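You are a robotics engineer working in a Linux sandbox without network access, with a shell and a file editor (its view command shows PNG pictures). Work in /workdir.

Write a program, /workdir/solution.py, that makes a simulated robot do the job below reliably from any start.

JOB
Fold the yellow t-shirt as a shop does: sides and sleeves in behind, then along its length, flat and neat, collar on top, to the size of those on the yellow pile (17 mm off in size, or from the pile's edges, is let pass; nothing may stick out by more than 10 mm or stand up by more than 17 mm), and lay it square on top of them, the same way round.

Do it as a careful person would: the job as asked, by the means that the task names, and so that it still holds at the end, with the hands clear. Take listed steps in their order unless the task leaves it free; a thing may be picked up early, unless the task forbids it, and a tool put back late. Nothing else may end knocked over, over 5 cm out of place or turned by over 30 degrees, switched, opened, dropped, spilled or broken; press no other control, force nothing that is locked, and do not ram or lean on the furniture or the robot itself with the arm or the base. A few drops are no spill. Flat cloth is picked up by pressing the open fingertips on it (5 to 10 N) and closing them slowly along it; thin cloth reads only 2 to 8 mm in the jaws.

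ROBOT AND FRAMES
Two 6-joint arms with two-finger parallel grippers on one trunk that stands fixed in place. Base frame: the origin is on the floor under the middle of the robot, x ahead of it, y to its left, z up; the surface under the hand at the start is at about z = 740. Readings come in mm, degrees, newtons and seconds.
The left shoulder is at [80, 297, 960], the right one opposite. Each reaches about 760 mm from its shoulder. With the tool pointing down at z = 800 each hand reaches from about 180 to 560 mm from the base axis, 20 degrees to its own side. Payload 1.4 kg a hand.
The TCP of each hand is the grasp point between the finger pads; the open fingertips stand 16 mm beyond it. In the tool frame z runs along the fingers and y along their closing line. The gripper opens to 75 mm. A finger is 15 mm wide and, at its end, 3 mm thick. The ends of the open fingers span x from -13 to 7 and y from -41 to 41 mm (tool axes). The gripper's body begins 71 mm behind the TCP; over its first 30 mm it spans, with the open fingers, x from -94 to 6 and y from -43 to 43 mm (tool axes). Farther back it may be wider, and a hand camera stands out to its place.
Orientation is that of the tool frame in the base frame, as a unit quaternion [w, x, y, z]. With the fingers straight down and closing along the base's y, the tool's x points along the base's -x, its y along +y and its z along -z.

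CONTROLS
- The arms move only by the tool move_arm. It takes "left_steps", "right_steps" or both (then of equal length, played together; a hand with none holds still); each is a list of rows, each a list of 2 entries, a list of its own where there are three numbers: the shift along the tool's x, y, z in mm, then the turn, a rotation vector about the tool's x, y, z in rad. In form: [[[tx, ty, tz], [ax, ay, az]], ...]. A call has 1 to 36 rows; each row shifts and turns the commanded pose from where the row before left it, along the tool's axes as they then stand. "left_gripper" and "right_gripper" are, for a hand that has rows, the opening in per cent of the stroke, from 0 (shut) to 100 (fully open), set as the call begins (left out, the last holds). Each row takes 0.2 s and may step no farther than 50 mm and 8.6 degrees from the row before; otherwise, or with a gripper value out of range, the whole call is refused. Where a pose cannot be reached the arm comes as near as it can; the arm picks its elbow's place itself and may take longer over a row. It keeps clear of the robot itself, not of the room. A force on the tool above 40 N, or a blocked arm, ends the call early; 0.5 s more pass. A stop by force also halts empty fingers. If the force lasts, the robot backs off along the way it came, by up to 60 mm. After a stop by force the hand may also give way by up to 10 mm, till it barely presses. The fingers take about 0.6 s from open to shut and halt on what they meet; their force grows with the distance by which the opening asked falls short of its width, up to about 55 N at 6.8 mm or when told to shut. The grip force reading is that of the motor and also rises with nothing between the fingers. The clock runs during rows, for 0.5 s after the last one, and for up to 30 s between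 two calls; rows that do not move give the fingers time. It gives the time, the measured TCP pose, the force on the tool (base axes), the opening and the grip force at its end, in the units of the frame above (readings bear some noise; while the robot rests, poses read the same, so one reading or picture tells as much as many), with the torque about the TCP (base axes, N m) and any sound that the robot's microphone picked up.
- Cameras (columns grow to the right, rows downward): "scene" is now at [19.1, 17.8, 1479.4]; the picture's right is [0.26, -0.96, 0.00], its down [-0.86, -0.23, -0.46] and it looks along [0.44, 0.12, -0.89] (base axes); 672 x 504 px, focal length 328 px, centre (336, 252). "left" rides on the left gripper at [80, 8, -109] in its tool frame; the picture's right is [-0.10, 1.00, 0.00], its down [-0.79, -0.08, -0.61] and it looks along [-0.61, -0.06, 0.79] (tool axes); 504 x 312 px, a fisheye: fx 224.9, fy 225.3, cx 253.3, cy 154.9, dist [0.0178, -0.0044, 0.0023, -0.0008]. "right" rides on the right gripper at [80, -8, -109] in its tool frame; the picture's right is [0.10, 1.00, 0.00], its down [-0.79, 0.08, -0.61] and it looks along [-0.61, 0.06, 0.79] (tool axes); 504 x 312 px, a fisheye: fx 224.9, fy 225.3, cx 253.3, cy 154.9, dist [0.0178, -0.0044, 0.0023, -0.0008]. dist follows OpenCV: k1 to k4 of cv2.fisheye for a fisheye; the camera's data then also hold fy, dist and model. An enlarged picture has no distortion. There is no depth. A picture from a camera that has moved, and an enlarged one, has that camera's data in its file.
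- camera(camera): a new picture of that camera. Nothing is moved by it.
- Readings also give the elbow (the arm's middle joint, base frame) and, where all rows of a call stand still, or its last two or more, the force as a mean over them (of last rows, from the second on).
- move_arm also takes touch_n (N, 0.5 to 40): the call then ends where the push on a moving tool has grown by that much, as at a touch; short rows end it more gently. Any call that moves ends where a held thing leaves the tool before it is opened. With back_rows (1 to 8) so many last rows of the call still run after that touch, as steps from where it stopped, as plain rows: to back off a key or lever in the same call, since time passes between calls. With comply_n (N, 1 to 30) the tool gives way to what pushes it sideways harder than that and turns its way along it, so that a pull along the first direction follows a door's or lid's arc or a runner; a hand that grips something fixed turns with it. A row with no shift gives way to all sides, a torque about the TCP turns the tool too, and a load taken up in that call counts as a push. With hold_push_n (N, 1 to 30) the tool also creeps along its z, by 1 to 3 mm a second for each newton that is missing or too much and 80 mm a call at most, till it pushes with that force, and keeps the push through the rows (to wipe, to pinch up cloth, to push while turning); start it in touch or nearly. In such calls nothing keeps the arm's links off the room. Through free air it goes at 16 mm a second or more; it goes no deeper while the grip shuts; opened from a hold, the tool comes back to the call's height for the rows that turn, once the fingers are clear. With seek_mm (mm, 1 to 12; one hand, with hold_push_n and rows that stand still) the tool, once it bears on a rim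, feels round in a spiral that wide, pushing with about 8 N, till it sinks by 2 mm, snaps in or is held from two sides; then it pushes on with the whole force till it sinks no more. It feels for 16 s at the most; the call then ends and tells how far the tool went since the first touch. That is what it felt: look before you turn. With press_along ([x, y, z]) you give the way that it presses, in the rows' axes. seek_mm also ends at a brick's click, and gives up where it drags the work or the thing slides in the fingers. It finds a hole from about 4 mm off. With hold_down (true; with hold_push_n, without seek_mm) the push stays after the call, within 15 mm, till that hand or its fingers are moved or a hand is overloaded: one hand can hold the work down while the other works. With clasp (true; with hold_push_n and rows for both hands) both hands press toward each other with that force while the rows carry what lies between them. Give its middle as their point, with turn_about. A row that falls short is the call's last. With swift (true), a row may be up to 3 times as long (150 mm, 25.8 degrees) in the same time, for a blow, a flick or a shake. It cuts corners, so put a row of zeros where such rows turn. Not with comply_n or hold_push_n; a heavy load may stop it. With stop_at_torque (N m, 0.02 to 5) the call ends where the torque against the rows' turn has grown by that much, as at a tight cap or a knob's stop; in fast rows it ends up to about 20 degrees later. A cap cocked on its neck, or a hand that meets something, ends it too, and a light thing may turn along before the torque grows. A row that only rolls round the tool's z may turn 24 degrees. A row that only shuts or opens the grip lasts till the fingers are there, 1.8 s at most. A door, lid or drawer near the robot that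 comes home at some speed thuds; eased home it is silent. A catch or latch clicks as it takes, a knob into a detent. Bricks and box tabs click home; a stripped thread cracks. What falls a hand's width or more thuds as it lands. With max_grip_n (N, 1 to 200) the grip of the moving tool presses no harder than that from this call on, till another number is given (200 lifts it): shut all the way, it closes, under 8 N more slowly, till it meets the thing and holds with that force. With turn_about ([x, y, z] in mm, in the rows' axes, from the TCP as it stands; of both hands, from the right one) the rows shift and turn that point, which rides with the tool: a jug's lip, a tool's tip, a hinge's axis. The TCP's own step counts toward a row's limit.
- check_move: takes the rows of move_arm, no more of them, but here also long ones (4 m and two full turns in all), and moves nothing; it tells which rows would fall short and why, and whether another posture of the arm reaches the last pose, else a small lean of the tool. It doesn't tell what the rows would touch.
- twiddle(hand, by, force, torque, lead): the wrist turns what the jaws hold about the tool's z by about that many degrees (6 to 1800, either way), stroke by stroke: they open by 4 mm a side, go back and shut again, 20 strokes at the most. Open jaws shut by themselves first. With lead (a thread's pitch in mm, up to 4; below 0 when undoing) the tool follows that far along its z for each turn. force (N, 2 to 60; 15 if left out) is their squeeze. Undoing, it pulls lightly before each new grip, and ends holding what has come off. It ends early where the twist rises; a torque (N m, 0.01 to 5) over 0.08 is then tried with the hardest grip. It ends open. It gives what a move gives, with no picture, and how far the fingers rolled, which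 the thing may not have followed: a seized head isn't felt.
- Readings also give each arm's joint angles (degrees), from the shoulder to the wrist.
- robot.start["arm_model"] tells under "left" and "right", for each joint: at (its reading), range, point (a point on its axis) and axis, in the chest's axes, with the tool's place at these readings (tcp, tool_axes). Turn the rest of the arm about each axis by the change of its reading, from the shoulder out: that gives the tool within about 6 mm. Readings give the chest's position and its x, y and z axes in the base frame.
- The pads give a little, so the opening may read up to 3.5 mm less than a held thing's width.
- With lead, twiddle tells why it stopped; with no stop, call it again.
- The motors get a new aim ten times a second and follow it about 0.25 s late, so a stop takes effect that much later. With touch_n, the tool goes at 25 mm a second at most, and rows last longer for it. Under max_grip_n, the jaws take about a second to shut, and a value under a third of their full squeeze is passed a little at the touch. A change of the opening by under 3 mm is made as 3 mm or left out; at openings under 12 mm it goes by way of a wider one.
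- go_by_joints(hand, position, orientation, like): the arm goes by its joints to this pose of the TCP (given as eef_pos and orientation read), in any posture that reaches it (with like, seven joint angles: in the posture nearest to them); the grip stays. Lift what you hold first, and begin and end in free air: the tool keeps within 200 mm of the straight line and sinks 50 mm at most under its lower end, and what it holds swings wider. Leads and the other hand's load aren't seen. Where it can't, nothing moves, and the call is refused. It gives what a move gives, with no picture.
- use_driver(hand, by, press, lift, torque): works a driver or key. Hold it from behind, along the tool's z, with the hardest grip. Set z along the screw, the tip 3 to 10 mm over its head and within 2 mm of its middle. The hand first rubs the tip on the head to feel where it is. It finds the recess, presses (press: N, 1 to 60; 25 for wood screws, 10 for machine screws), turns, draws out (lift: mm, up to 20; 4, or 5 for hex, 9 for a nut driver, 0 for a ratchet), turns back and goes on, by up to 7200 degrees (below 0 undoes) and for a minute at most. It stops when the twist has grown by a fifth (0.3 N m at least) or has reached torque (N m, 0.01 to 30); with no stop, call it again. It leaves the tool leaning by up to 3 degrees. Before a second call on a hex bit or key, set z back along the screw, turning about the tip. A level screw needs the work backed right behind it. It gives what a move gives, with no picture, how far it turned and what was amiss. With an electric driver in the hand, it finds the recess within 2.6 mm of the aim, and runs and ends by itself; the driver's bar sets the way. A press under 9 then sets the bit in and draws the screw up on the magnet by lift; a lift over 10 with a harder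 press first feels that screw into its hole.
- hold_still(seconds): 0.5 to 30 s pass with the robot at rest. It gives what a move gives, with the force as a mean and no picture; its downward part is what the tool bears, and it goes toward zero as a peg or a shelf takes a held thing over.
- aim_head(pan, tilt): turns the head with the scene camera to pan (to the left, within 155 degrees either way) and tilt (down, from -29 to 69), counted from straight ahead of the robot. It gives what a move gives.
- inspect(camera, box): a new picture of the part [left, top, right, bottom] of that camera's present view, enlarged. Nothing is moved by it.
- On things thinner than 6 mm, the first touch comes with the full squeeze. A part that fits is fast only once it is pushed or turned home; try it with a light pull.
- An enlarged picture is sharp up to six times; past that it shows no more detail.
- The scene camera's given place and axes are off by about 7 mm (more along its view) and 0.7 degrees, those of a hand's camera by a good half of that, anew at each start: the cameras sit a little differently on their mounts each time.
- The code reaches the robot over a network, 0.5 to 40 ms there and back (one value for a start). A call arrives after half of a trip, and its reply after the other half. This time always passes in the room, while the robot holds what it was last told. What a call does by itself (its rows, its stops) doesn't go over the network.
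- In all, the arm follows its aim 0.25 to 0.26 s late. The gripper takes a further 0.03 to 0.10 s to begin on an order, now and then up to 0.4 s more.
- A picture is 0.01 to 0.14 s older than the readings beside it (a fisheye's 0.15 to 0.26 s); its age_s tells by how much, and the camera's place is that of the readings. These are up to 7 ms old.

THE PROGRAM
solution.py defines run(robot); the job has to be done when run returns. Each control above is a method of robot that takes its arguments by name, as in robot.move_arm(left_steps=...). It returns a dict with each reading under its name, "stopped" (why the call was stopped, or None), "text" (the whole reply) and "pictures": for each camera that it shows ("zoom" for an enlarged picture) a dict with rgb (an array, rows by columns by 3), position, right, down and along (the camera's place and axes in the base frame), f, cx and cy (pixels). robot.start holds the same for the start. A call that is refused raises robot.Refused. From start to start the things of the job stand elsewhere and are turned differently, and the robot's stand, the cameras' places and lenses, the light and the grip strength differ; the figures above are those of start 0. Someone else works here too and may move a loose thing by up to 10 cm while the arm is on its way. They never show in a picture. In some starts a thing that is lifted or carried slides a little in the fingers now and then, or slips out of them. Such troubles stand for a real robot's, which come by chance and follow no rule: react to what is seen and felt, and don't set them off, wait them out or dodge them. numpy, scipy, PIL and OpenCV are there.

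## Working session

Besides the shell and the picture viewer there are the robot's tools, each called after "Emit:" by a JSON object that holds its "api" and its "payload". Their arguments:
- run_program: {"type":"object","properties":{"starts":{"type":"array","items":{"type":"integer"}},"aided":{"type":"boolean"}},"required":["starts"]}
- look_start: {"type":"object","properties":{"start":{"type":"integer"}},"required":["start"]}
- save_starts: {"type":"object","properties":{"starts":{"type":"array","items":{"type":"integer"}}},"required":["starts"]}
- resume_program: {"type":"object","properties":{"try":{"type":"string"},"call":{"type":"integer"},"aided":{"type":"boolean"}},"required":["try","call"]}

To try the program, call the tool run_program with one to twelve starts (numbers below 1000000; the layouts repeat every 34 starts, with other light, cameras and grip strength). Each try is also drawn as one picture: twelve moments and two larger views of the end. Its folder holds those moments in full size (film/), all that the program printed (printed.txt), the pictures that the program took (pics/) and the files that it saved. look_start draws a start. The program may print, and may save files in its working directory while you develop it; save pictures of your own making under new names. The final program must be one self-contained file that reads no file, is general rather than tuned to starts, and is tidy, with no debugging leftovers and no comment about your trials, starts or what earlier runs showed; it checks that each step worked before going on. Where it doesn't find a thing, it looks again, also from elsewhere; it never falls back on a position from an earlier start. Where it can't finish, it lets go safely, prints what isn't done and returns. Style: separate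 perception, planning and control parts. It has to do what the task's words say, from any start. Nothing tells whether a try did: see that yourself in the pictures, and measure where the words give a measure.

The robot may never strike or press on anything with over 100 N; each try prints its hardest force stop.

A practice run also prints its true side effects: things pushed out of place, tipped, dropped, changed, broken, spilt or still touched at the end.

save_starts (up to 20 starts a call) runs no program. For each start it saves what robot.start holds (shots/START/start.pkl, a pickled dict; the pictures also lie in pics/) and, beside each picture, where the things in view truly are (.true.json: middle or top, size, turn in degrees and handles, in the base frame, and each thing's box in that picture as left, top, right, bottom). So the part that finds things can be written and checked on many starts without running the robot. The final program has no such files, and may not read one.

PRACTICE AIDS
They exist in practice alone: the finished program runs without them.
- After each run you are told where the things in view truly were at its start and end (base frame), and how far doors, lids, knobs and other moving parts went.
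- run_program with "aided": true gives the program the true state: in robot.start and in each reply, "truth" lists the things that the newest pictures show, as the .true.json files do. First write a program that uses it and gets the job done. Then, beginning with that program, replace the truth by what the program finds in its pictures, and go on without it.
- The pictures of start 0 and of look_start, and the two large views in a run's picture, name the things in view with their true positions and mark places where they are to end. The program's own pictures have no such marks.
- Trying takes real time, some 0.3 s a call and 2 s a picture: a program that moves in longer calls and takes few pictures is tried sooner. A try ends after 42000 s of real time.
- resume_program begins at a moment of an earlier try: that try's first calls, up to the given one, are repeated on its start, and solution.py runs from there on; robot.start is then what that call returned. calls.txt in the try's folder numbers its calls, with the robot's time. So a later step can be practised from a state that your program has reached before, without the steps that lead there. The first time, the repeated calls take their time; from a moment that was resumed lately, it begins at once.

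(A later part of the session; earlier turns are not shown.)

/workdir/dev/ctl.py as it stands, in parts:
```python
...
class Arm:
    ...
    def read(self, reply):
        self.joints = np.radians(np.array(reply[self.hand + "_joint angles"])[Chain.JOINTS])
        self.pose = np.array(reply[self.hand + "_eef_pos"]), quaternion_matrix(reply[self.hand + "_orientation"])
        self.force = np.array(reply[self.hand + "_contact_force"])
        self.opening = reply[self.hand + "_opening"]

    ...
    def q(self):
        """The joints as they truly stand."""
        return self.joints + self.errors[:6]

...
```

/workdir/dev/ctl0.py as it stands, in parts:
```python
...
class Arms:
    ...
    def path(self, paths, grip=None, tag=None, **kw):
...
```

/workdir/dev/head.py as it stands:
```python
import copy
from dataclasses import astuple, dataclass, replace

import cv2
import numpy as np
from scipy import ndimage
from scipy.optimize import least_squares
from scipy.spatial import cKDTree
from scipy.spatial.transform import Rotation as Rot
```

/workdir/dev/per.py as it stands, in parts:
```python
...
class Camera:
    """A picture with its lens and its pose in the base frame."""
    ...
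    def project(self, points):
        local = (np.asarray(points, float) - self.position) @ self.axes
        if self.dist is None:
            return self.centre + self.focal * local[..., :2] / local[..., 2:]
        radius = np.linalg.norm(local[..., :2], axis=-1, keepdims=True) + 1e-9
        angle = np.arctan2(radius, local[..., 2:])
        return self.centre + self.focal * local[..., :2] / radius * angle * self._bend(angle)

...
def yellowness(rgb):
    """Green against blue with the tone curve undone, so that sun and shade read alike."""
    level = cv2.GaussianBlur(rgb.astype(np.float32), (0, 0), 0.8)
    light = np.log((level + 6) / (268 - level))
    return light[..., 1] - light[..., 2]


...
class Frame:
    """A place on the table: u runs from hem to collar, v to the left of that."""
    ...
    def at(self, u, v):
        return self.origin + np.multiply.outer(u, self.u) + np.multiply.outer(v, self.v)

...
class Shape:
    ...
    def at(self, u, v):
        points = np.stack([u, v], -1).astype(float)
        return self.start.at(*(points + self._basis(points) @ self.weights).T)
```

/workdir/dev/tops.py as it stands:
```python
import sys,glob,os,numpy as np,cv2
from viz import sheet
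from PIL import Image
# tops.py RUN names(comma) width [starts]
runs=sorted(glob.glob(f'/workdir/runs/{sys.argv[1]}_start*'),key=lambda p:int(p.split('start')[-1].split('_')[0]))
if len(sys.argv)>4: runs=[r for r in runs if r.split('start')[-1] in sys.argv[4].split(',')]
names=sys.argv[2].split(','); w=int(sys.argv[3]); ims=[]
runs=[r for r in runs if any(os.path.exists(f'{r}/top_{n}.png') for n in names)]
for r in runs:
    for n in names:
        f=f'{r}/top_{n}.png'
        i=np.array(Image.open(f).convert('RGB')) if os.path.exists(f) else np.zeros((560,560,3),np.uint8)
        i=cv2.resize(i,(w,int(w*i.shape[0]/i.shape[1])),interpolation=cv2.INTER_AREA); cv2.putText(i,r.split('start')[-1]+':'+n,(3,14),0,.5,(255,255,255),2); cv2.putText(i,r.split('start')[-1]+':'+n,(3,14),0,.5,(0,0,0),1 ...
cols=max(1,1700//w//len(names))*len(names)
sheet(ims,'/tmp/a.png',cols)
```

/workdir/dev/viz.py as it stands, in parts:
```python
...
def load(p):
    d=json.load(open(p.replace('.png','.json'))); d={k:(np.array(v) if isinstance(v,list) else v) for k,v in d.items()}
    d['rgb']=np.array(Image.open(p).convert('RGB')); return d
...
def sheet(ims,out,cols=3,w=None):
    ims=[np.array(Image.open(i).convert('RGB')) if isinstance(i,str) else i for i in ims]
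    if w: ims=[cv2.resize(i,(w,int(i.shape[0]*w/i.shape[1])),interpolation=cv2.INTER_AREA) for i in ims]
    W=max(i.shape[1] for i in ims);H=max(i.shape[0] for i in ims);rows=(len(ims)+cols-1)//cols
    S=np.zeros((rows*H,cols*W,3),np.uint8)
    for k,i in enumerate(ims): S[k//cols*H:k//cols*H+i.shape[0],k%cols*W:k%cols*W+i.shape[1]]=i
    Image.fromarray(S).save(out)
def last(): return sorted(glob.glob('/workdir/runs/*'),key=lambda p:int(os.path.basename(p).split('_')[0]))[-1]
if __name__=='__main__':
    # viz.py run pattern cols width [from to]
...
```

View /tmp/a.png

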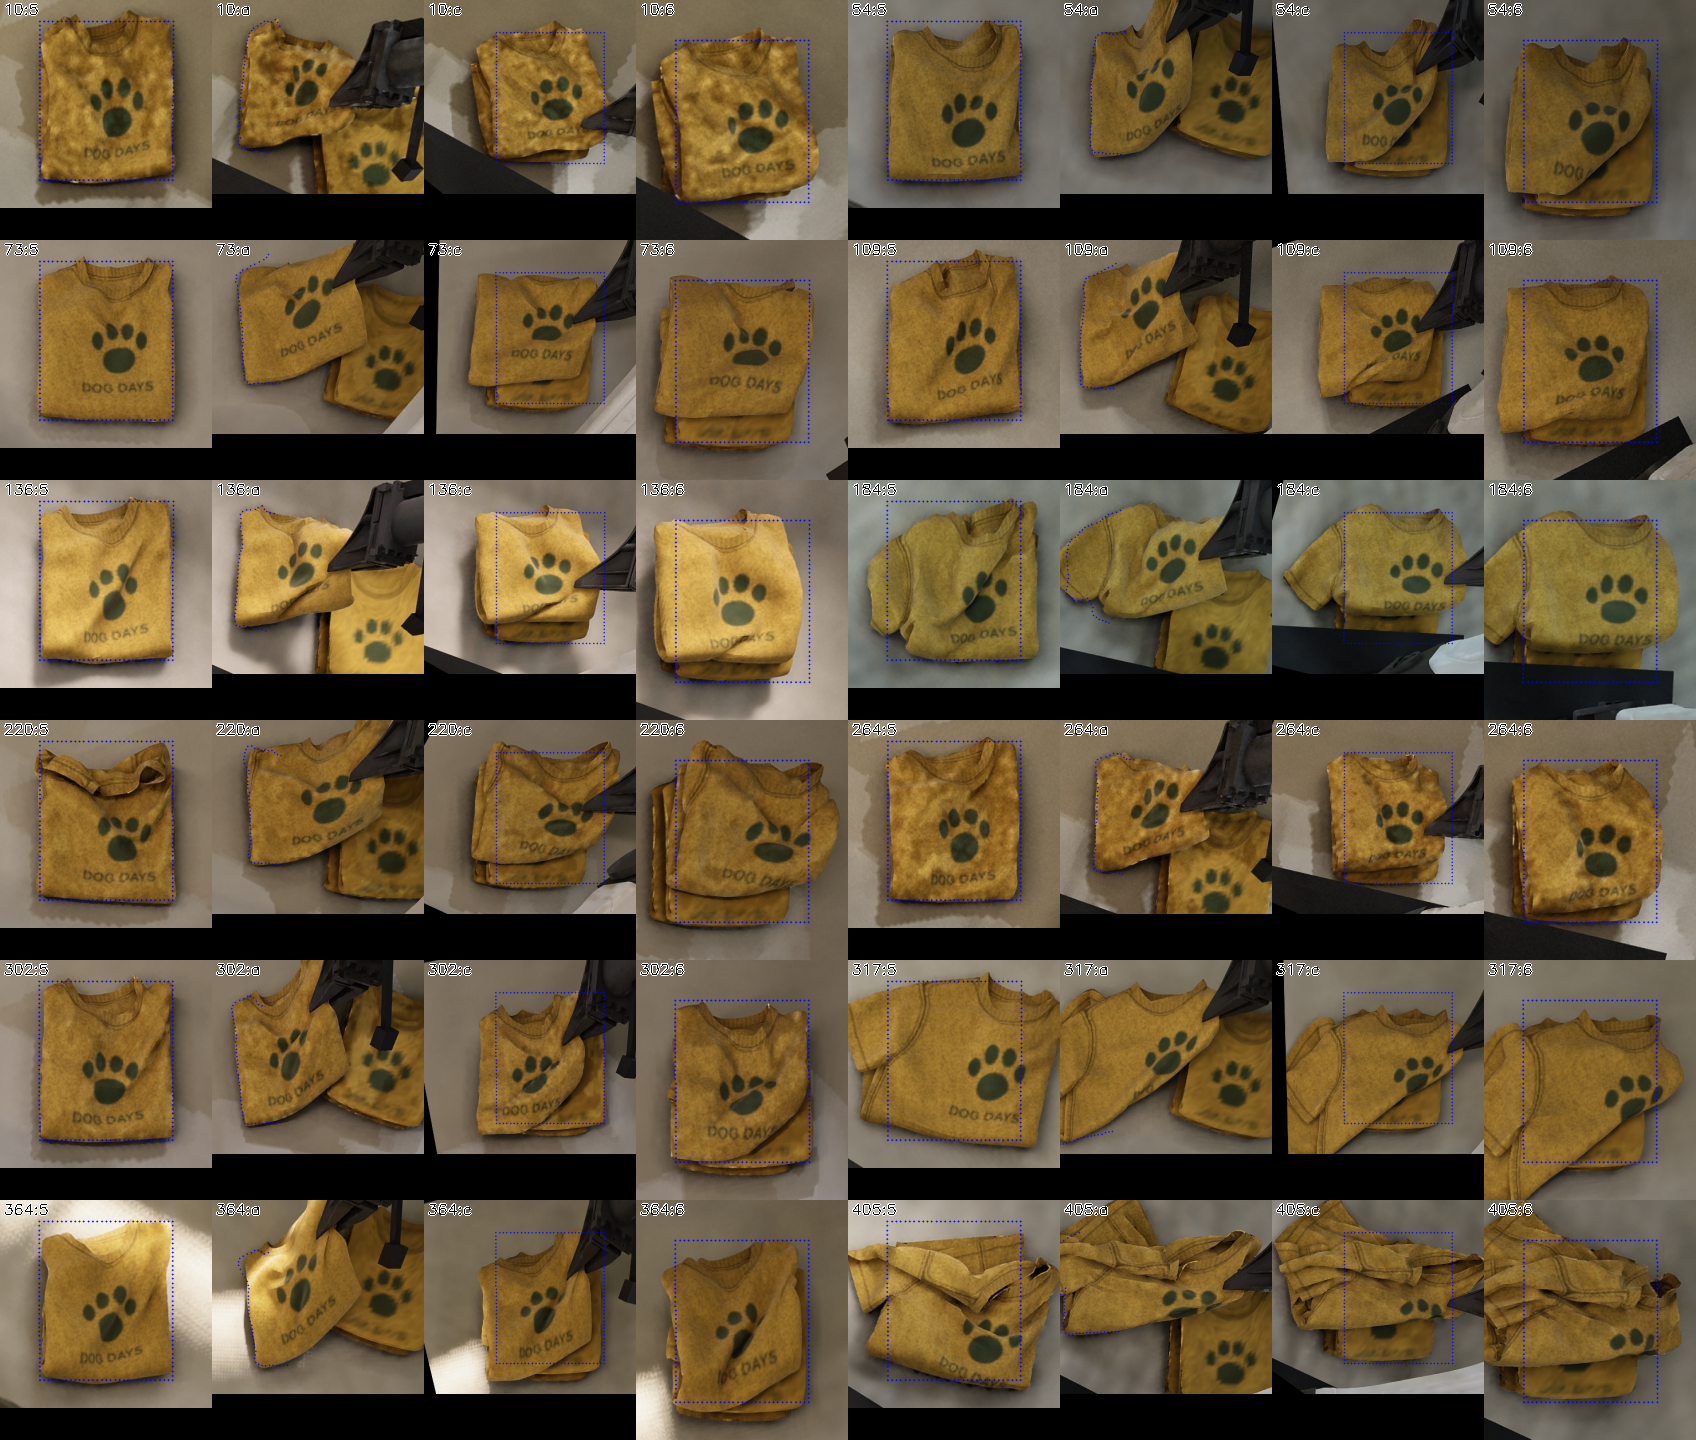

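```bash
cd /workdir/runs; for s in 10 54 73 109 136 220 264 302 364; do echo "== $s $(grep VARIANT 024_start$s/log.txt)"; sed -n '/^5:/,$p' 024_start$s/log.txt | grep -E "^5:|drag at|TRUTH|r tip|TRAIL|PRINT" | sed -E 's/own .* corners/corners/; s/ e=\[[^]]*\]//; s/ F=.* o=/ o=/; s/left \[.*end /end /' | awk 'NR==1||NR==2||NR==4||NR==5||NR==6||NR==7||NR==8||NR==9||NR==10||NR==17||NR==19||NR==20' | cut -c1-150; done
```

```text
== 10 VARIANT lift 10 top 100 tilt 40
5: at [305.8  -8.7] 19.4 shift [18.   5.9] -1.5 end 237 [225. 229. 232. 238. 228. 221. 216. 221. 228. 223.]
  TRUTH top 785 corners [[272, 74, 752], [339, -93, 754], [539, -16, 749], [460, 135, 761]]
    r tip=[376.9 -49.8 742.1] h/l/t=18/8/13 o=6.3
  drag at 58 got 53 span 341 turn 10
    r tip=[ 325.1 -186.4  837.7] h/l/t=22/13/25 o=6.1
  TRUTH top 874 corners [[224, -94, 768], [292, -215, 851], [457, -160, 742], [409, -30, 754]]
  TRAIL [11.   4.4] -4.2 share 0.75
    r tip=[ 301.4 -328.8  837. ] h/l/t=27/13/29 o=6.1
  TRUTH top 873 corners [[184, -239, 787], [288, -362, 848], [450, -277, 786], [350, -126, 779]]
  PRINT d [10.4 -2.6] 1.0 score 0.83 grip in it [ 43.6 -53.6]
  PRINT end [11.  1.] -2.3 score 0.85
    r tip=[  91.  -542.6 1010.6] h/l/t=-82/12/-0 o=74.6
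== 54 VARIANT lift 6 top 100 tilt 40
5: at [309.6 -27.1] 25.6 shift [-1. -2.] 0.9 end 224 [218. 218. 225. 216. 200. 197. 200. 212. 210. 212.]
  TRUTH top 783 corners [[280, 58, 758], [370, -105, 745], [540, -1, 764], [452, 142, 752]]
    r tip=[462.1 -24.  734.9] h/l/t=24/8/14 o=5.9
  drag at 136 got 139 span 404 turn -42
    r tip=[ 529.  -215.3  835.7] h/l/t=4/14/24 o=5.5
  TRUTH top 880 corners [[411, -104, 759], [469, -245, 797], [606, -228, 857], [603, -105, 752]]
  TRAIL [10.1  4. ] -0.9 share 0.82
    r tip=[ 528.7 -363.1  834.9] h/l/t=-12/13/29 o=5.5
  TRUTH top 879 corners [[445, -293, 794], [603, -391, 850], [635, -242, 749], [455, -189, 779]]
  PRINT d [12.5  1.5] -6.6 score 0.84 grip in it [119.7 -54.4]
  PRINT end [14.3  5.5] -5.4 score 0.86
    r tip=[  88.6 -540.4  997.9] h/l/t=-81/11/-0 o=74.7
== 73 VARIANT lift 10 top 112 tilt 40
5: at [314.9 -13.6] 24.5 shift [10.   4.5] 1.3 end 228 [224. 222. 223. 219. 215. 216. 219. 230. 218. 211.]
  TRUTH top 777 corners [[291, 91, 760], [358, -89, 759], [565, 7, 750], [474, 171, 741]]
    r tip=[446.1 -32.  742.5] h/l/t=23/8/14 o=6.1
  drag at 111 got 112 span 571 turn -42
    r tip=[ 417.1 -402.4  850.9] h/l/t=-3/14/25 o=5.8
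  TRUTH top 889 corners [[362, -451, 821], [511, -451, 805], [556, -297, 741], [353, -274, 760]]
  TRAIL [30.4  6. ] 5.3 share 0.72
    r tip=[ 361.6 -541.3  848. ] h/l/t=-14/14/30 o=5.8
  TRUTH top 883 corners [[303, -546, 798], [434, -605, 814], [532, -443, 755], [348, -365, 765]]
  PRINT d [22.2  6.2] -7.5 score 0.74 grip in it [ 94.5 -77.5]
  PRINT end [23.6 10.4] -5.2 score 0.78
    r tip=[  89.7 -540.1 1000.6] h/l/t=-82/10/0 o=74.6
== 109 VARIANT lift 6 top 112 tilt 40
5: at [307.1  -6.6] 27.5 shift [18.   2.1] -1.2 end 239 [216. 231. 232. 240. 230. 226. 221. 215. 206. 197.]
  TRUTH top 781 corners [[267, 82, 765], [375, -79, 757], [565, 39, 749], [444, 172, 748]]
    r tip=[440.4 -21.4 746.4] h/l/t=26/8/13 o=5.3
  drag at 110 got 111 span 469 turn -55
    r tip=[ 381.8 -281.5  848.3] h/l/t=-4/15/25 o=5.3
  TRUTH top 886 corners [[325, -309, 828], [462, -349, 824], [507, -176, 747], [310, -137, 763]]
  TRAIL [23.9 19.2] -0.6 share 0.76
    r tip=[ 290.7 -402.8  847.8] h/l/t=-22/13/31 o=5.0
  TRUTH top 883 corners [[242, -403, 811], [366, -484, 811], [461, -317, 765], [284, -227, 767]]
  PRINT d [15.1  6. ] -5.6 score 0.78 grip in it [ 98.1 -68.6]
  PRINT end [19.1 13.3] -9.0 score 0.81
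    r tip=[  82.3 -535.3  990.4] h/l/t=-83/9/-2 o=74.2
== 136 VARIANT lift 10 top 100 tilt 40
5: at [318.7 -30.2] 29.1 shift [ 5.  -2.6] 3.2 end 227 [223. 226. 225. 227. 215. 210. 206. 206. 208. 211.]
  TRUTH top 778 corners [[274, 49, 764], [367, -103, 753], [559, 12, 754], [442, 157, 761]]
    r tip=[423.  -49.6 743.5] h/l/t=28/8/14 o=9.6
  drag at 77 got 82 span 401 turn -10
    r tip=[ 383.3 -245.9  835.3] h/l/t=24/13/25 o=8.4
  TRUTH top 870 corners [[263, -158, 762], [339, -285, 842], [487, -265, 772], [448, -79, 753]]
  TRAIL [14.4 12.7] -4.1 share 0.85
    r tip=[ 362.  -390.4  836.4] h/l/t=21/14/29 o=8.2
  TRUTH top 871 corners [[258, -265, 782], [318, -423, 839], [496, -378, 788], [432, -195, 766]]
  PRINT d [20.1  9.5] -7.7 score 0.77 grip in it [ 72.3 -70. ]
  PRINT end [21.1 14. ] -13.6 score 0.78
    r tip=[  91.6 -542.9  997.9] h/l/t=-82/10/0 o=74.8
== 220 VARIANT lift 10 top 112 tilt 28
5: at [310.5  -8.9] 22.4 shift [10.   3.5] 0.7 end 220 [214. 219. 212. 203. 192. 185. 184. 191. 203. 203.]
  TRUTH top 808 corners [[291, 77, 756], [350, -100, 751], [522, -29, 752], [460, 145, 775]]
    r tip=[431.1 -35.9 739.9] h/l/t=21/8/13 o=6.2
  drag at 102 got 101 span 523 turn -8
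    r tip=[ 468.1 -350.7  850. ] h/l/t=18/14/25 o=5.9
  TRUTH top 893 corners [[369, -279, 756], [465, -419, 823], [583, -364, 867], [548, -216, 763]]
  TRAIL [26.4 -8.4] 2.3 share 0.66
    r tip=[ 480.1 -496.5  848.1] h/l/t=16/20/25 o=5.9
  TRUTH top 891 corners [[382, -373, 778], [456, -541, 806], [594, -511, 862], [572, -337, 789]]
  PRINT d [14.5 -2.9] 9.1 score 0.83 grip in it [ 75.  -59.5]
  PRINT end [ 19.4 -13.7] -4.1 score 0.83
    r tip=[  90.9 -538.3  999.3] h/l/t=-82/10/0 o=74.7
== 264 VARIANT lift 6 top 112 tilt 28
5: at [326.6 -59.1] 26.9 shift [ 12.  -17.1] 6.3 end 227 [216. 222. 227. 222. 215. 208. 203. 201. 208. 209.]
  TRUTH top 787 corners [[273, 15, 764], [355, -138, 748], [544, -35, 756], [437, 105, 761]]
    r tip=[417.8 -84.1 737.5] h/l/t=25/8/14 o=5.3
  drag at 70 got 70 span 337 turn -14
    r tip=[ 358.2 -211.6  847.8] h/l/t=21/13/25 o=5.6
  TRUTH top 889 corners [[249, -136, 758], [314, -259, 866], [426, -260, 788], [424, -80, 741]]
  TRAIL [ 8.5 -3.3] -3.1 share 0.66
    r tip=[ 306.6 -341.6  851. ] h/l/t=15/14/26 o=5.6
  TRUTH top 891 corners [[198, -235, 787], [263, -385, 856], [417, -320, 783], [379, -178, 776]]
  PRINT d [3.9 2.4] 6.5 score 0.88 grip in it [ 62.9 -55.9]
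  PRINT end [5.2 5.6] 3.8 score 0.89
    r tip=[  86.9 -533.2 1000. ] h/l/t=-83/9/0 o=75.0
== 302 VARIANT lift 10 top 100 tilt 28
5: at [322.6 -32.2] 24.1 shift [10.  -6.6] 3.0 end 227 [223. 220. 221. 227. 213. 207. 205. 205. 225. 221.]
  TRUTH top 782 corners [[293, 47, 760], [372, -122, 754], [557, -28, 765], [476, 124, 763]]
    r tip=[467.9 -37.4 734.9] h/l/t=23/8/14 o=5.9
  drag at 133 got 131 span 365 turn -45
    r tip=[ 502.1 -195.7  835.4] h/l/t=4/14/25 o=5.7
  TRUTH top 875 corners [[375, -94, 757], [438, -260, 798], [572, -226, 856], [576, -80, 754]]
  TRAIL [ 0.6 16.2] 7.5 share 0.78
    r tip=[ 486.5 -342.   834.2] h/l/t=-15/14/26 o=5.7
  TRUTH top 872 corners [[397, -283, 790], [543, -390, 849], [600, -236, 769], [417, -170, 771]]
  PRINT d [ 1.6 -3.1] 5.6 score 0.73 grip in it [126.9 -65.4]
  PRINT end [0.8 2.3] 8.5 score 0.76
    r tip=[  89.7 -541.1 1000.7] h/l/t=-82/10/-0 o=75.0
== 364 VARIANT lift 10 top 112 tilt 28
5: at [321.  -44.1] 26.5 shift [10.9 -9.1] 4.4 end 226 [225. 223. 225. 227. 216. 209. 203. 200. 207. 205.]
  TRUTH top 784 corners [[279, 28, 766], [366, -125, 754], [551, -30, 757], [449, 121, 758]]
    r tip=[471.2 -35.9 738.1] h/l/t=25/8/14 o=6.8
  drag at 143 got 138 span 450 turn -52
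    r tip=[ 558.8 -269.   848.3] h/l/t=-3/13/24 o=6.0
  TRUTH top 890 corners [[418, -180, 760], [484, -338, 818], [642, -284, 836], [616, -181, 749]]
  TRAIL [-3.   0.8] 10.4 share 0.72
    r tip=[ 553.9 -416.4  848.1] h/l/t=-20/13/25 o=6.0
  TRUTH top 889 corners [[463, -445, 801], [588, -480, 863], [639, -317, 775], [462, -252, 791]]
  PRINT d [1.5 2.6] 0.3 score 0.84 grip in it [145.3 -47.6]
  PRINT end [-3.1  6.3] 1.4 score 0.85
    r tip=[  91.8 -541.5 1004.2] h/l/t=-81/11/-1 o=74.4
```

```bash
cd /workdir/dev; python tops.py 024 1,2,p,3 212; cd ../runs; grep -E "MISSED|STOP|SHORT|hard" 024_start*/log.txt | cut -c1-170
```

```text
024_start10/log.txt:  MISSED ['left']
024_start109/log.txt:  MISSED ['left']
024_start109/log.txt:  MISSED ['left']
024_start184/log.txt:  MISSED ['right']
024_start184/log.txt:  MISSED ['left']
024_start220/log.txt:  MISSED ['left']
024_start264/log.txt:  hard goal miss 37 gap 291 l [238. 187. 797.] q [ 14.   4. 146.  33.  77.  84.] r [ 578. -116.  797.] q [ 19.  61.  51.  50.  83. -20.]
024_start317/log.txt:  MISSED ['right']
024_start317/log.txt:  MISSED ['right']
024_start317/log.txt:  MISSED ['right']
024_start364/log.txt:  STOP stopped in row 2 (right hand): the arm was blocked; the commanded pose is now the measured one
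024_start364/log.txt:  STOP stopped in row 3 (right hand): the arm was blocked; the commanded pose is now the measured one
024_start405/log.txt:  MISSED ['right']
024_start405/log.txt:  MISSED ['right']
024_start405/log.txt:  MISSED ['right']
024_start405/log.txt:  SHORT ['left '] row 2 (row 2: the arm would meet the robot's body; short by 4.0 mm and 1.0 degrees)
024_start405/log.txt:  STOP stopped in row 2 (right hand): the force on the tool changed by as much as was asked; the commanded pose now lies on the row's line, as far al
024_start405/log.txt:  MISSED ['left']
024_start405/log.txt:  SHORT ['left '] row 2 (row 2: the arm would meet the robot's body; short by 6.0 mm and 1.0 degrees)
024_start405/log.txt:  STOP stopped in row 3 (left hand): the force on the tool changed by as much as was asked; the commanded pose now lies on the row's line, as far alo
024_start405/log.txt:  SHORT ['left '] row 2 (row 2: the arm would meet the robot's body; short by 8.0 mm and 2.0 degrees)
024_start405/log.txt:  STOP stopped in row 2 (left hand): the force on the tool changed by as much as was asked; the commanded pose now lies on the row's line, as far alo
024_start73/log.txt:  hard goal miss 30 gap 205 l [217.   8. 797.] q [ 40.  25. 127.  28.  60.  90.] r [ 617. -175.  797.] q [ 12.  69.  34.  55.  79. -26.]
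```

View /tmp/a.png

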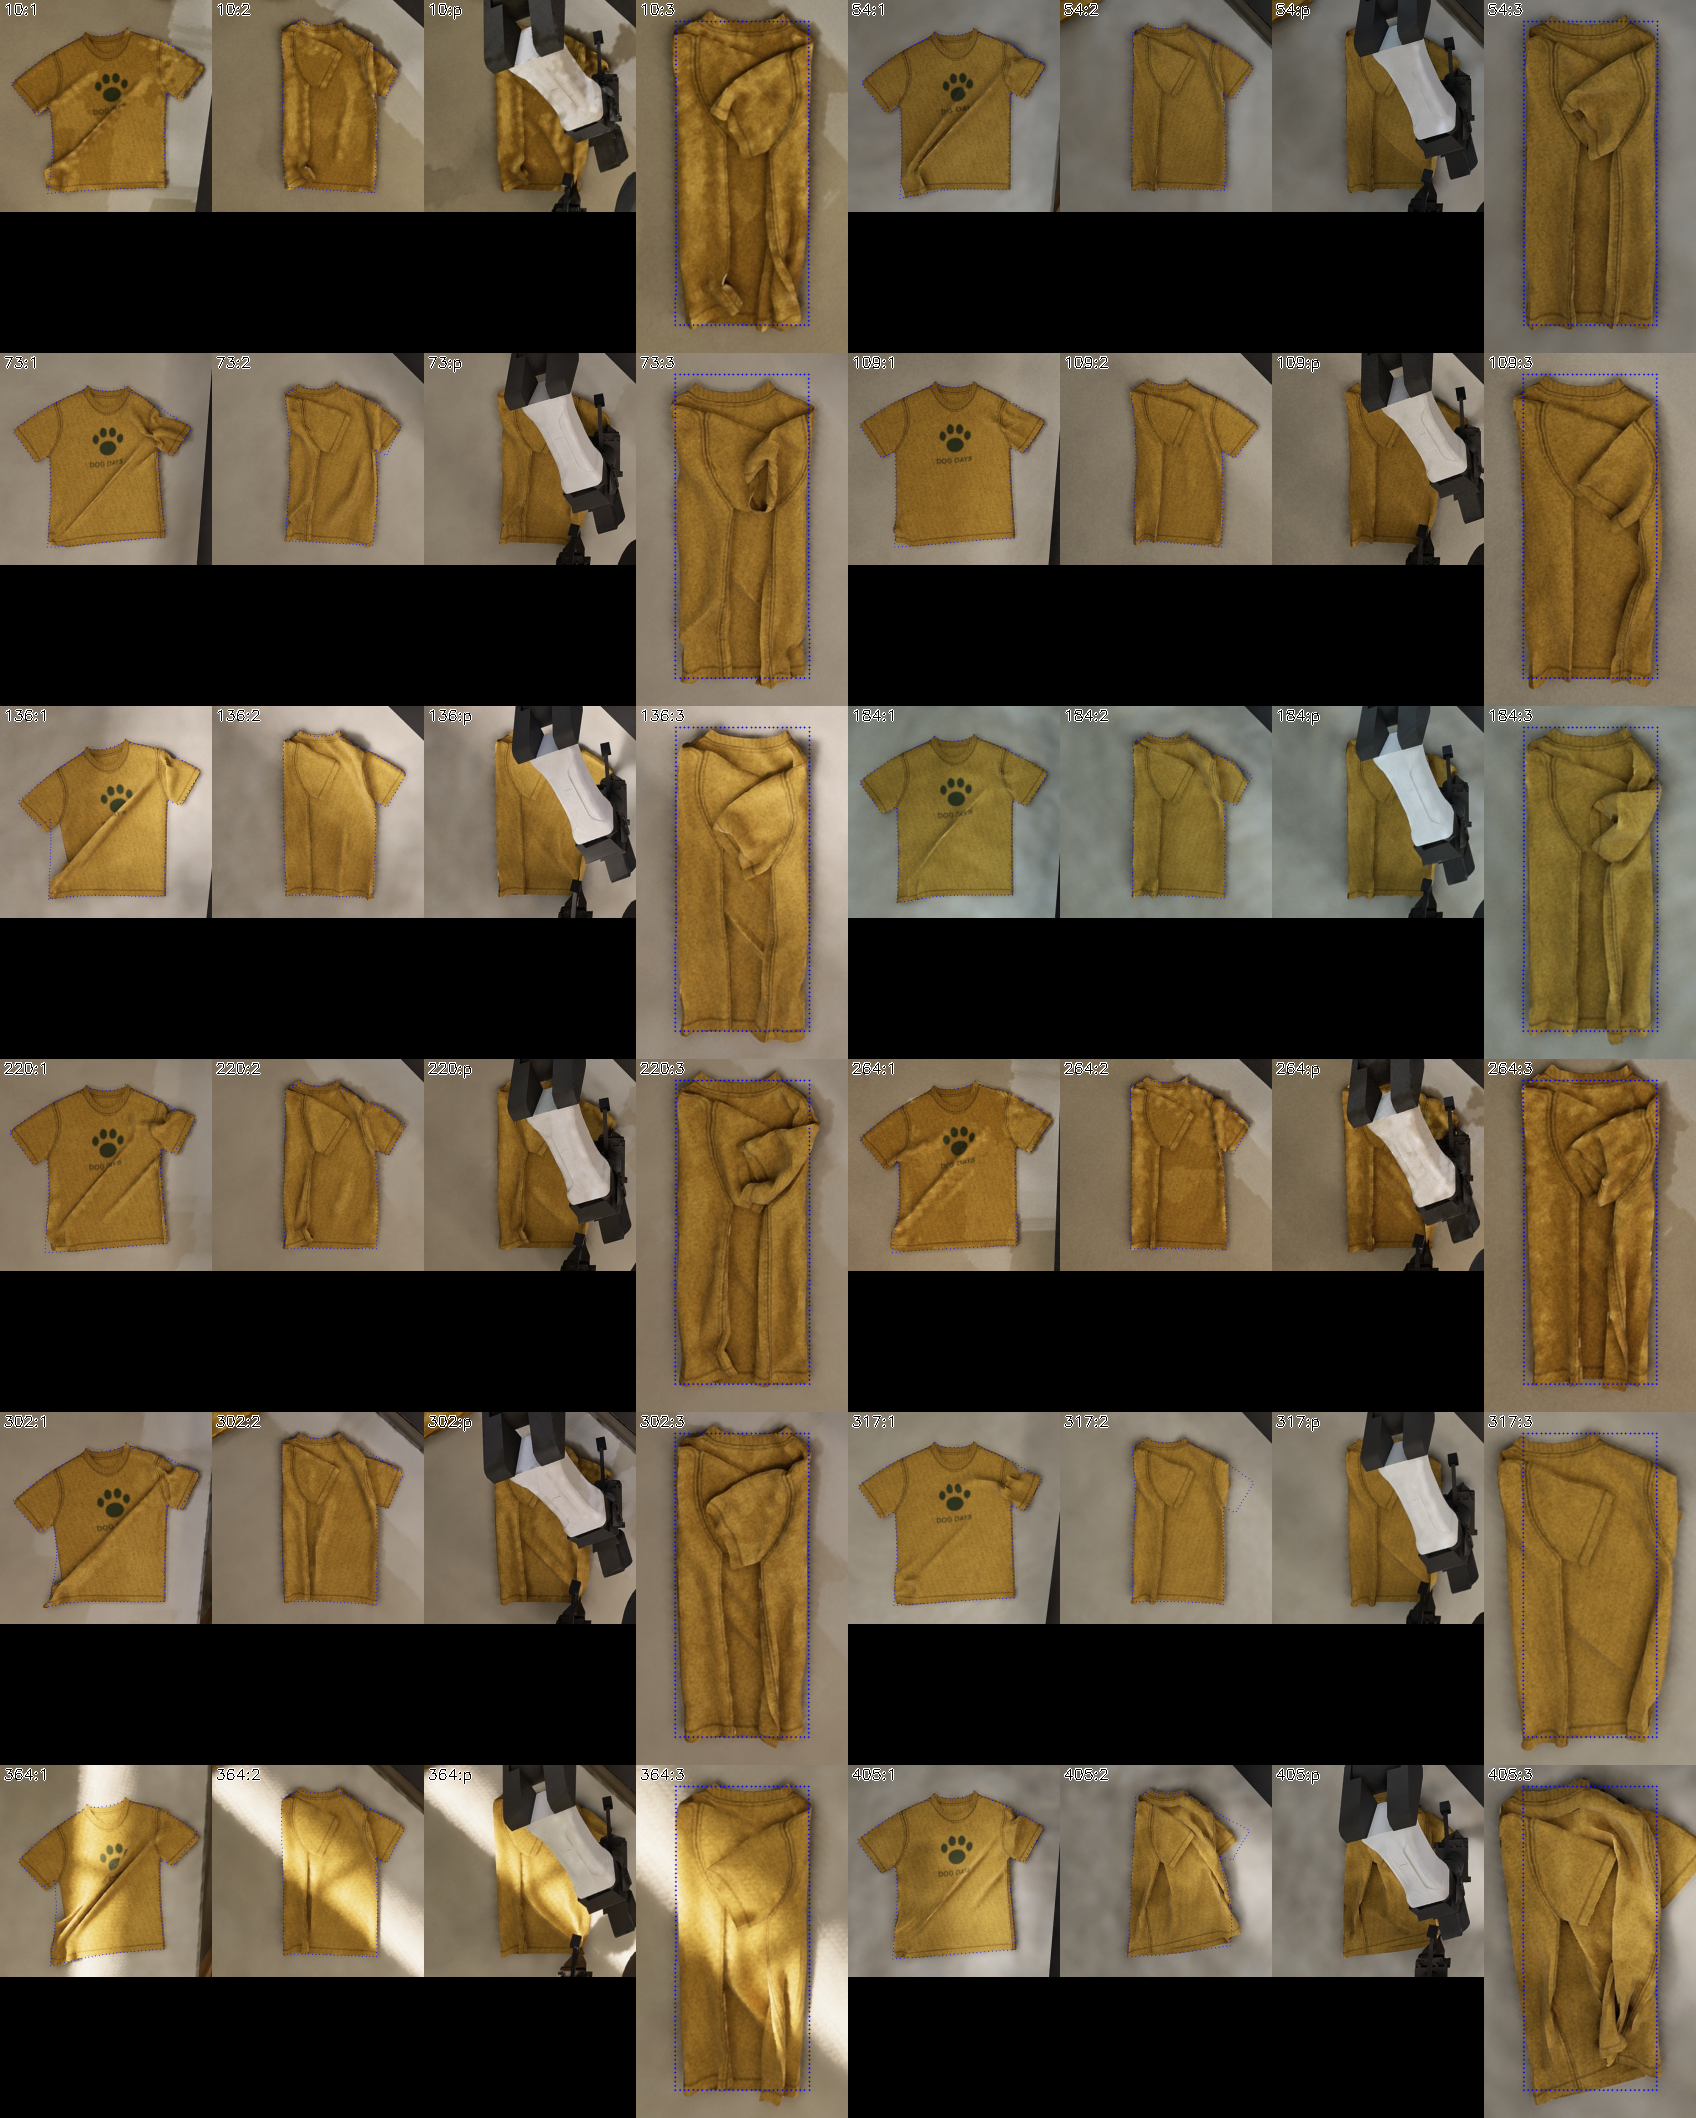

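```bash
cd /workdir/dev; cat > stereo.py <<'E'
"""stereo.py RUN name [starts]: true top view and height map from the survey pair"""
import sys,glob,pickle,re,os,numpy as np,cv2
exec(open('/workdir/dev/head.py').read()); exec(open('/workdir/dev/per.py').read())
from viz import sheet
def cam(d):
    c=Camera.__new__(Camera); c.__dict__.update(d); return c
def heights(path):
    o,a,z0,shots=pickle.load(open(path,'rb')); P=Frame(o,a); A,B=map(cam,shots)
    u,v=np.arange(270,-40,-1.0),np.arange(140,-140,-1.0); xy=P.at(*np.meshgrid(u,v,indexing='ij'))
    def top(c,im,z):
        px=c.project(np.dstack([xy,np.broadcast_to(z,xy.shape[:2])])).astype(np.float32); return cv2.remap(im,px[...,0],px[...,1],cv2.INTER_LINEAR)
    def tex(c):
        g=np.log(c.rgb[...,:2].astype(np.float32).sum(2)+20); return cv2.GaussianBlur(g,(0,0),0.9)-cv2.GaussianBlur(g,(0,0),5)
    ta,tb=tex(A),tex(B); zs=740+z0+np.arange(-34,44,1.5)
    def ncc(x,y,s):
        f=lambda t:cv2.GaussianBlur(t,(0,0),s); return f(x*y)/np.sqrt(f(x*x)*f(y*y)+1e-11)
    inner=np.zeros(xy.shape[:2],bool); inner[70:250,60:220]=1
    def volume(B,zs,s=3.5): return np.array([ncc(top(A,ta,z),top(B,tb,z),s) for z in zs])
    def moved(x): return B.moved(np.r_[P.u*x[0],0,0,0,x[1]/100],np.r_[P.at(112,0),760])
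    x=np.zeros(2)
    for step,n in ((1.5,3),(0.5,1)):
        for k in (0,1):
            c=[x+np.eye(2)[k]*step*i*(1 if k==0 else .5) for i in range(-n,n+1)]
            x=max(c,key=lambda x:volume(moved(x),zs[::2],5).max(0)[inner].mean())
    V=volume(moved(x),zs); cost=(1-V).astype(np.float32); tot=np.zeros_like(cost)
    for ax in (1,2):
        for fl in (1,-1):
            c=np.moveaxis(cost,ax,0)[::fl]; L=c.copy()
            for i in range(1,len(c)):
                p=L[i-1]; m=p.min(0); q=np.minimum(p,m+2.0); q[1:]=np.minimum(q[1:],p[:-1]+.12); q[:-1]=np.minimum(q[:-1],p[1:]+.12); L[i]+=q-m
            tot+=np.moveaxis(L[::fl],0,ax)
    k=tot.argmin(0); Z=cv2.medianBlur(zs[k].astype(np.float32),5); conf=np.take_along_axis(V,k[None],0)[0]
    rgb=(top(A,A.rgb,Z).astype(int)+top(moved(x),B.rgb,Z))//2
    return P,Z,conf,rgb.astype(np.uint8),u,v
if __name__=='__main__':
    runs=sorted(glob.glob(f'/workdir/runs/{sys.argv[1]}_start*'),key=lambda p:int(p.split('start')[-1]))
    if len(sys.argv)>3: runs=[r for r in runs if r.split('start')[-1] in sys.argv[3].split(',')]
    ims=[]
    for r in runs:
        for name in sys.argv[2].split(','):
            f=f'{r}/survey_{name}.pkl'
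            if not os.path.exists(f): continue
            if not os.path.exists(f+'.h'): P,Z,conf,rgb,u,v=heights(f); pickle.dump((Z,conf,rgb),open(f+'.h','wb'))
            Z,conf,rgb=pickle.load(open(f+'.h','rb')); rgb=rgb.copy()
            ok=(yellowness(rgb)>0.7)&(cv2.GaussianBlur(conf,(0,0),3)>0.35); med=np.median(Z[90:230,80:200])
            hm=cv2.applyColorMap(np.clip((Z-med+25)*255/50,0,255).astype(np.uint8),cv2.COLORMAP_JET)[...,::-1].copy(); hm[~ok]=60
            for t in (rgb,hm): cv2.putText(t,f"{r.split('start')[-1]}:{name} med {med:.0f}",(3,14),0,.5,(255,255,255),1)
            ims+=[rgb,hm]
    sheet(ims,'/tmp/a.png',6 if len(sys.argv[2])==1 else 4)
E
time python stereo.py 024 5 10,54,73,109,136,264,302,364,220
```

```text
real	0m38.157s
user	0m37.611s
sys	0m0.672s
```

View /tmp/a.png

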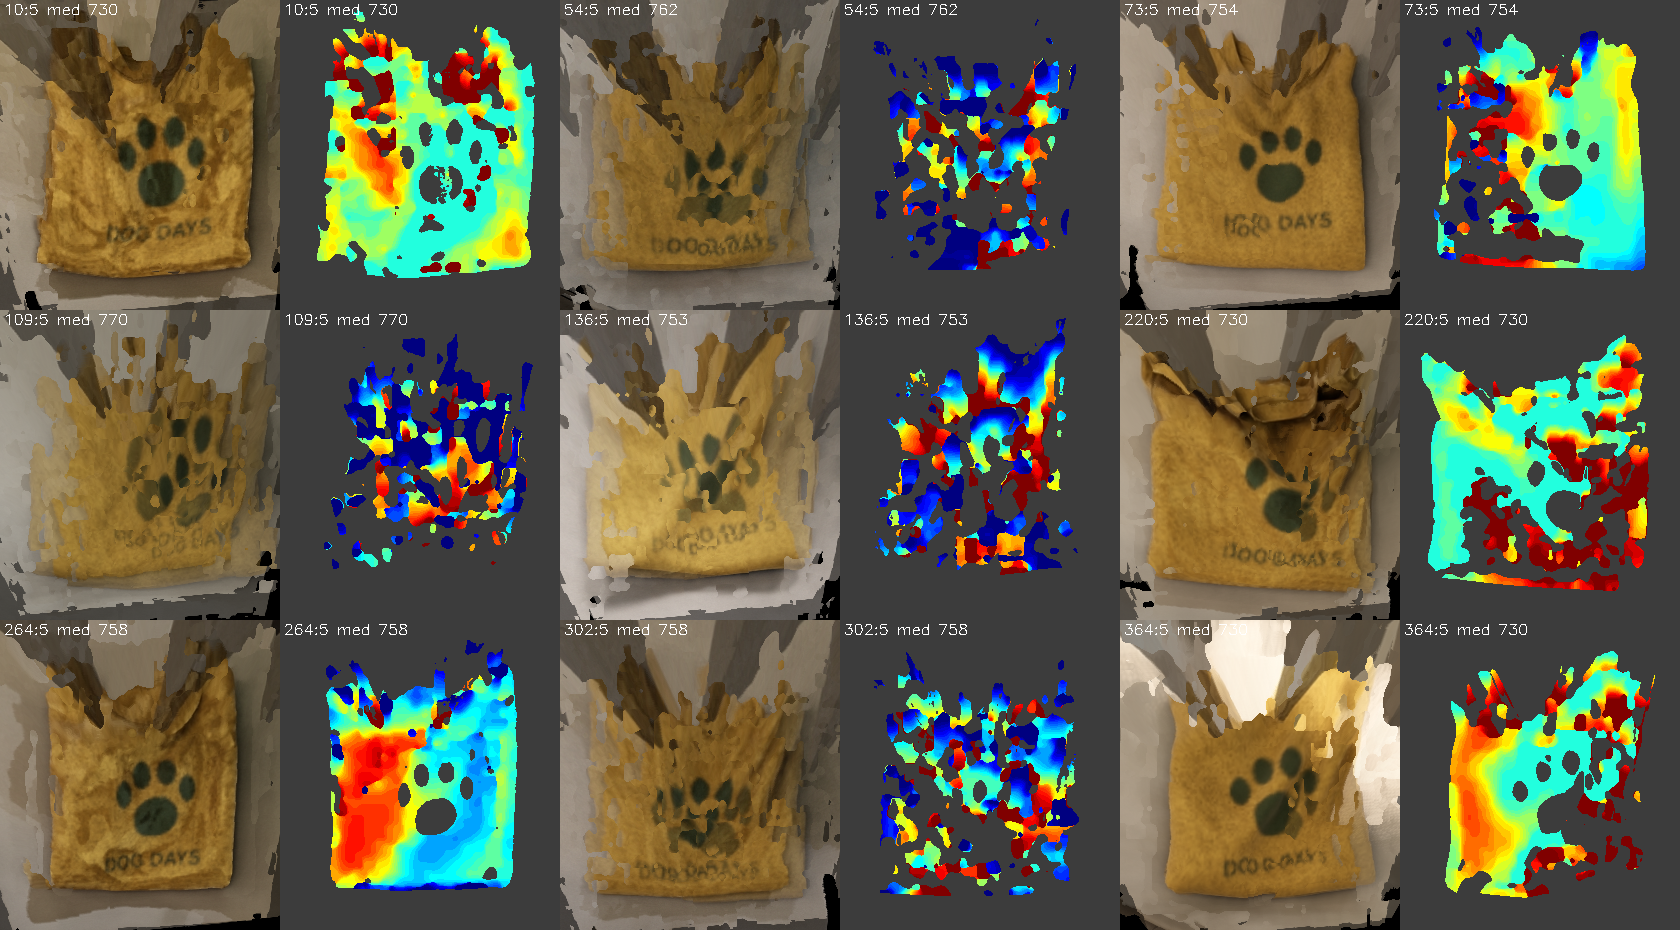

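```bash
cd /workdir/dev; cat viz.py | head -40; cat ../runs/024_start264/calls.txt | sed -n '70,126p' | cut -c1-110 | grep -vE "move_arm" ; cat ../runs/024_start264/pics/*zoom.json | tail -1 | cut -c1-600
```

```text
import numpy as np, cv2, json, glob, os, sys
from PIL import Image
def load(p):
    d=json.load(open(p.replace('.png','.json'))); d={k:(np.array(v) if isinstance(v,list) else v) for k,v in d.items()}
    d['rgb']=np.array(Image.open(p).convert('RGB')); return d
def project(c,P):
    d=np.asarray(P,float)-c['position']; x,y,z=d@c['right'],d@c['down'],d@c['along']
    if c.get('model')=='fisheye':
        r=np.hypot(x,y)+1e-9; th=np.arctan2(r,z); k=c['dist']; td=th*(1+k[0]*th**2+k[1]*th**4+k[2]*th**6+k[3]*th**8)
        return np.stack([c['cx']+c['f']*td*x/r,c['cy']+c['fy']*td*y/r],-1)
    return np.stack([c['cx']+c['f']*x/z,c['cy']+c['f']*y/z],-1)
def top(c,x0=100,x1=900,y0=-700,y1=600,z=742,s=1.0,grid=True):
    X,Y=np.meshgrid(np.arange(x1,x0,-s),np.arange(y1,y0,-s),indexing='ij')
    uv=project(c,np.stack([X,Y,np.full_like(X,z)],-1)).astype(np.float32)
    im=cv2.remap(c['rgb'],uv[...,0]-.5,uv[...,1]-.5,cv2.INTER_LINEAR)
    if grid:
        for x in range(-200,1300,100):
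            for y in range(-1000,1000,100):
                cv2.drawMarker(im,(int((y1-y)/s),int((x1-x)/s)),(0,0,255),cv2.MARKER_CROSS,7)
            cv2.putText(im,str(x),(0,int((x1-x)/s)),0,.4,(0,0,255))
        for y in range(-1000,1000,100): cv2.putText(im,str(y),(int((y1-y)/s),10),0,.4,(0,0,255))
    return im
def sheet(ims,out,cols=3,w=None):
    ims=[np.array(Image.open(i).convert('RGB')) if isinstance(i,str) else i for i in ims]
    if w: ims=[cv2.resize(i,(w,int(i.shape[0]*w/i.shape[1])),interpolation=cv2.INTER_AREA) for i in ims]
    W=max(i.shape[1] for i in ims);H=max(i.shape[0] for i in ims);rows=(len(ims)+cols-1)//cols
    S=np.zeros((rows*H,cols*W,3),np.uint8)
    for k,i in enumerate(ims): S[k//cols*H:k//cols*H+i.shape[0],k%cols*W:k%cols*W+i.shape[1]]=i
    Image.fromarray(S).save(out)
def last(): return sorted(glob.glob('/workdir/runs/*'),key=lambda p:int(os.path.basename(p).split('_')[0]))[-1]
if __name__=='__main__':
    # viz.py run pattern cols width [from to]
    run=last() if sys.argv[1]=='last' else glob.glob('/workdir/runs/'+sys.argv[1]+'*')[0]
    fs=sorted(glob.glob(run+'/'+sys.argv[2])); fs=[f for f in fs if '/000_' not in f]
    if len(sys.argv)>5: fs=eval('fs['+sys.argv[5]+']')
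    ims=[]
    for f in fs:
        i=np.array(Image.open(f).convert('RGB')); cv2.putText(i,os.path.basename(f)[:-4],(4,18),0,.6,(255,255,0),2); ims.append(i)
    sheet(ims,'/tmp/a.png',int(sys.argv[3]),int(sys.argv[4])); print(len(fs))
def ray(c,u,v):
71 115.2 s inspect
72 115.2 s inspect
74 118.1 s inspect
75 118.1 s inspect
78 123.1 s inspect
86 138.2 s inspect
87 138.5 s inspect
90 145.4 s camera
91 145.4 s inspect
93 146.6 s camera
94 146.7 s inspect
96 147.8 s camera
102 152.5 s inspect
104 154.8 s inspect
106 157.7 s inspect
108 159.9 s inspect
110 161.1 s inspect
112 162.5 s inspect
117 169.7 s inspect
120 174.1 s camera
121 174.1 s inspect
123 175.2 s camera
124 175.3 s inspect
{"position": [23.5, -12.3, 1482.4], "right": [-0.1734, -0.9848, 0.0], "down": [-0.8536, 0.1503, -0.4987], "along": [0.4912, -0.0865, -0.8668], "f": 693.6, "cx": 435.2, "cy": 185.4, "age_s": 0.113}{"position": [23.5, -12.3, 1482.4], "right": [-0.1734, -0.9848, 0.0], "down": [-0.8536, 0.1503, -0.4987], "along": [0.4912, -0.0865, -0.8667], "f": 631.4, "cx": 502.4, "cy": 192.6, "age_s": 0.128}{"position": [23.5, -12.3, 1482.4], "right": [-0.1734, -0.9848, 0.0], "down": [-0.8536, 0.1503, -0.4987], "along": [0.4912, -0.0865, -0.8668], "f": 613.3, "cx": 468.8, "cy": 233.5, "age_s": 0.122}{"position":
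```

```bash
cd /workdir/runs; python3 - <<'E'
import re,glob,numpy as np,json
np.set_printoptions(precision=1,suppress=True,linewidth=170)
D={}
for f in sorted(glob.glob('024_start*/log.txt')+glob.glob('023_start*/log.txt')):
    k={'left':0,'right':0}
    for l in open(f):
        m=re.match(r'\s+(left|right) sees: change \[(.*?)\] \[(.*?)\] share (\S+) n (\d+) surprise (\d+)',l)
        if m:
            h=m[1]; D.setdefault((h,k[h]),[]).append([*map(float,m[2].split()),*map(float,m[3].split()),float(m[4]),float(m[6])]); k[h]+=1
for key in sorted(D):
    a=np.array(D[key]); print(key,len(a),'mean',a.mean(0),'sd',a.std(0), 'fail',((a[:,6]<.45)|(a[:,7]>70)).sum())
for s in (10,54,73,109,136,264,302,364):
    fs=sorted(glob.glob(f'024_start{s}/pics/*left.json'))[1:]; print(s,[json.load(open(f))['age_s'] for f in fs])
E
grep -h "touch" 024_start*/log.txt | awk '{print $1,$4}' | sort | awk '{s[$1]+=$2; q[$1]+=$2*$2; n[$1]++} END{for(k in s) print k,s[k]/n[k],sqrt(q[k]/n[k])}'
```

```text
('left', 0) 24 mean [2.6 8.8 2.4 1.  0.6 0.1 1.  7.8] sd [7.8 9.7 6.5 1.5 2.  2.3 0.1 4.2] fail 0
('left', 1) 24 mean [-3.5 -5.7  0.3 -0.5  0.6 -0.1  0.9 12.9] sd [ 5.4  6.1  3.5  0.5  0.8  0.5  0.1 11.1] fail 0
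('left', 2) 24 mean [ 3.6  1.1 -0.9  0.3 -0.4  0.8  0.9 13.2] sd [3.4 5.  4.5 0.4 0.7 0.2 0.1 8.8] fail 0
('left', 3) 23 mean [ 0.7 -4.9 -0.3  0.3  0.6 -0.3  0.7 13.1] sd [5.4 4.3 4.7 0.8 0.9 0.5 0.1 6.3] fail 1
('right', 0) 24 mean [-1.4 -6.3  0.6 -0.9  0.7 -1.   1.   7. ] sd [10.9  9.6  7.7  1.5  2.9  2.3  0.1  6.8] fail 0
('right', 1) 24 mean [ 2.3  0.5 -1.7 -0.3 -0.4 -0.1  0.9 13.4] sd [7.3 5.8 4.3 0.9 0.8 0.8 0.1 9.5] fail 0
('right', 2) 24 mean [ 3.  -2.  -5.7 -0.2  0.8  0.3  0.8 13.6] sd [5.5 2.5 3.4 0.7 0.5 0.4 0.1 5.9] fail 1
('right', 3) 23 mean [-0.5  0.1 -0.  -0.3 -0.1 -0.   0.6  3.5] sd [3.2 2.7 2.  0.5 0.5 0.4 0.1 3.2] fail 4
('right', 4) 21 mean [-2.1 -1.4 -2.6 -0.6  0.2  0.3  0.5  8.9] sd [5.2 3.5 3.4 0.4 0.8 0.6 0.1 7.3] fail 10
10 [0.191, 0.171, 0.174, 0.189]
54 [0.176, 0.179, 0.185, 0.181]
73 [0.246, 0.25, 0.241, 0.237]
109 [0.206, 0.194, 0.187, 0.174]
136 [0.176, 0.197, 0.176, 0.173]
264 [0.188, 0.172, 0.193, 0.198]
302 [0.175, 0.178, 0.174, 0.191]
364 [0.177, 0.183, 0.163, 0.16]
left -0.0444444 3.51731
right -2.19245 5.34832
```

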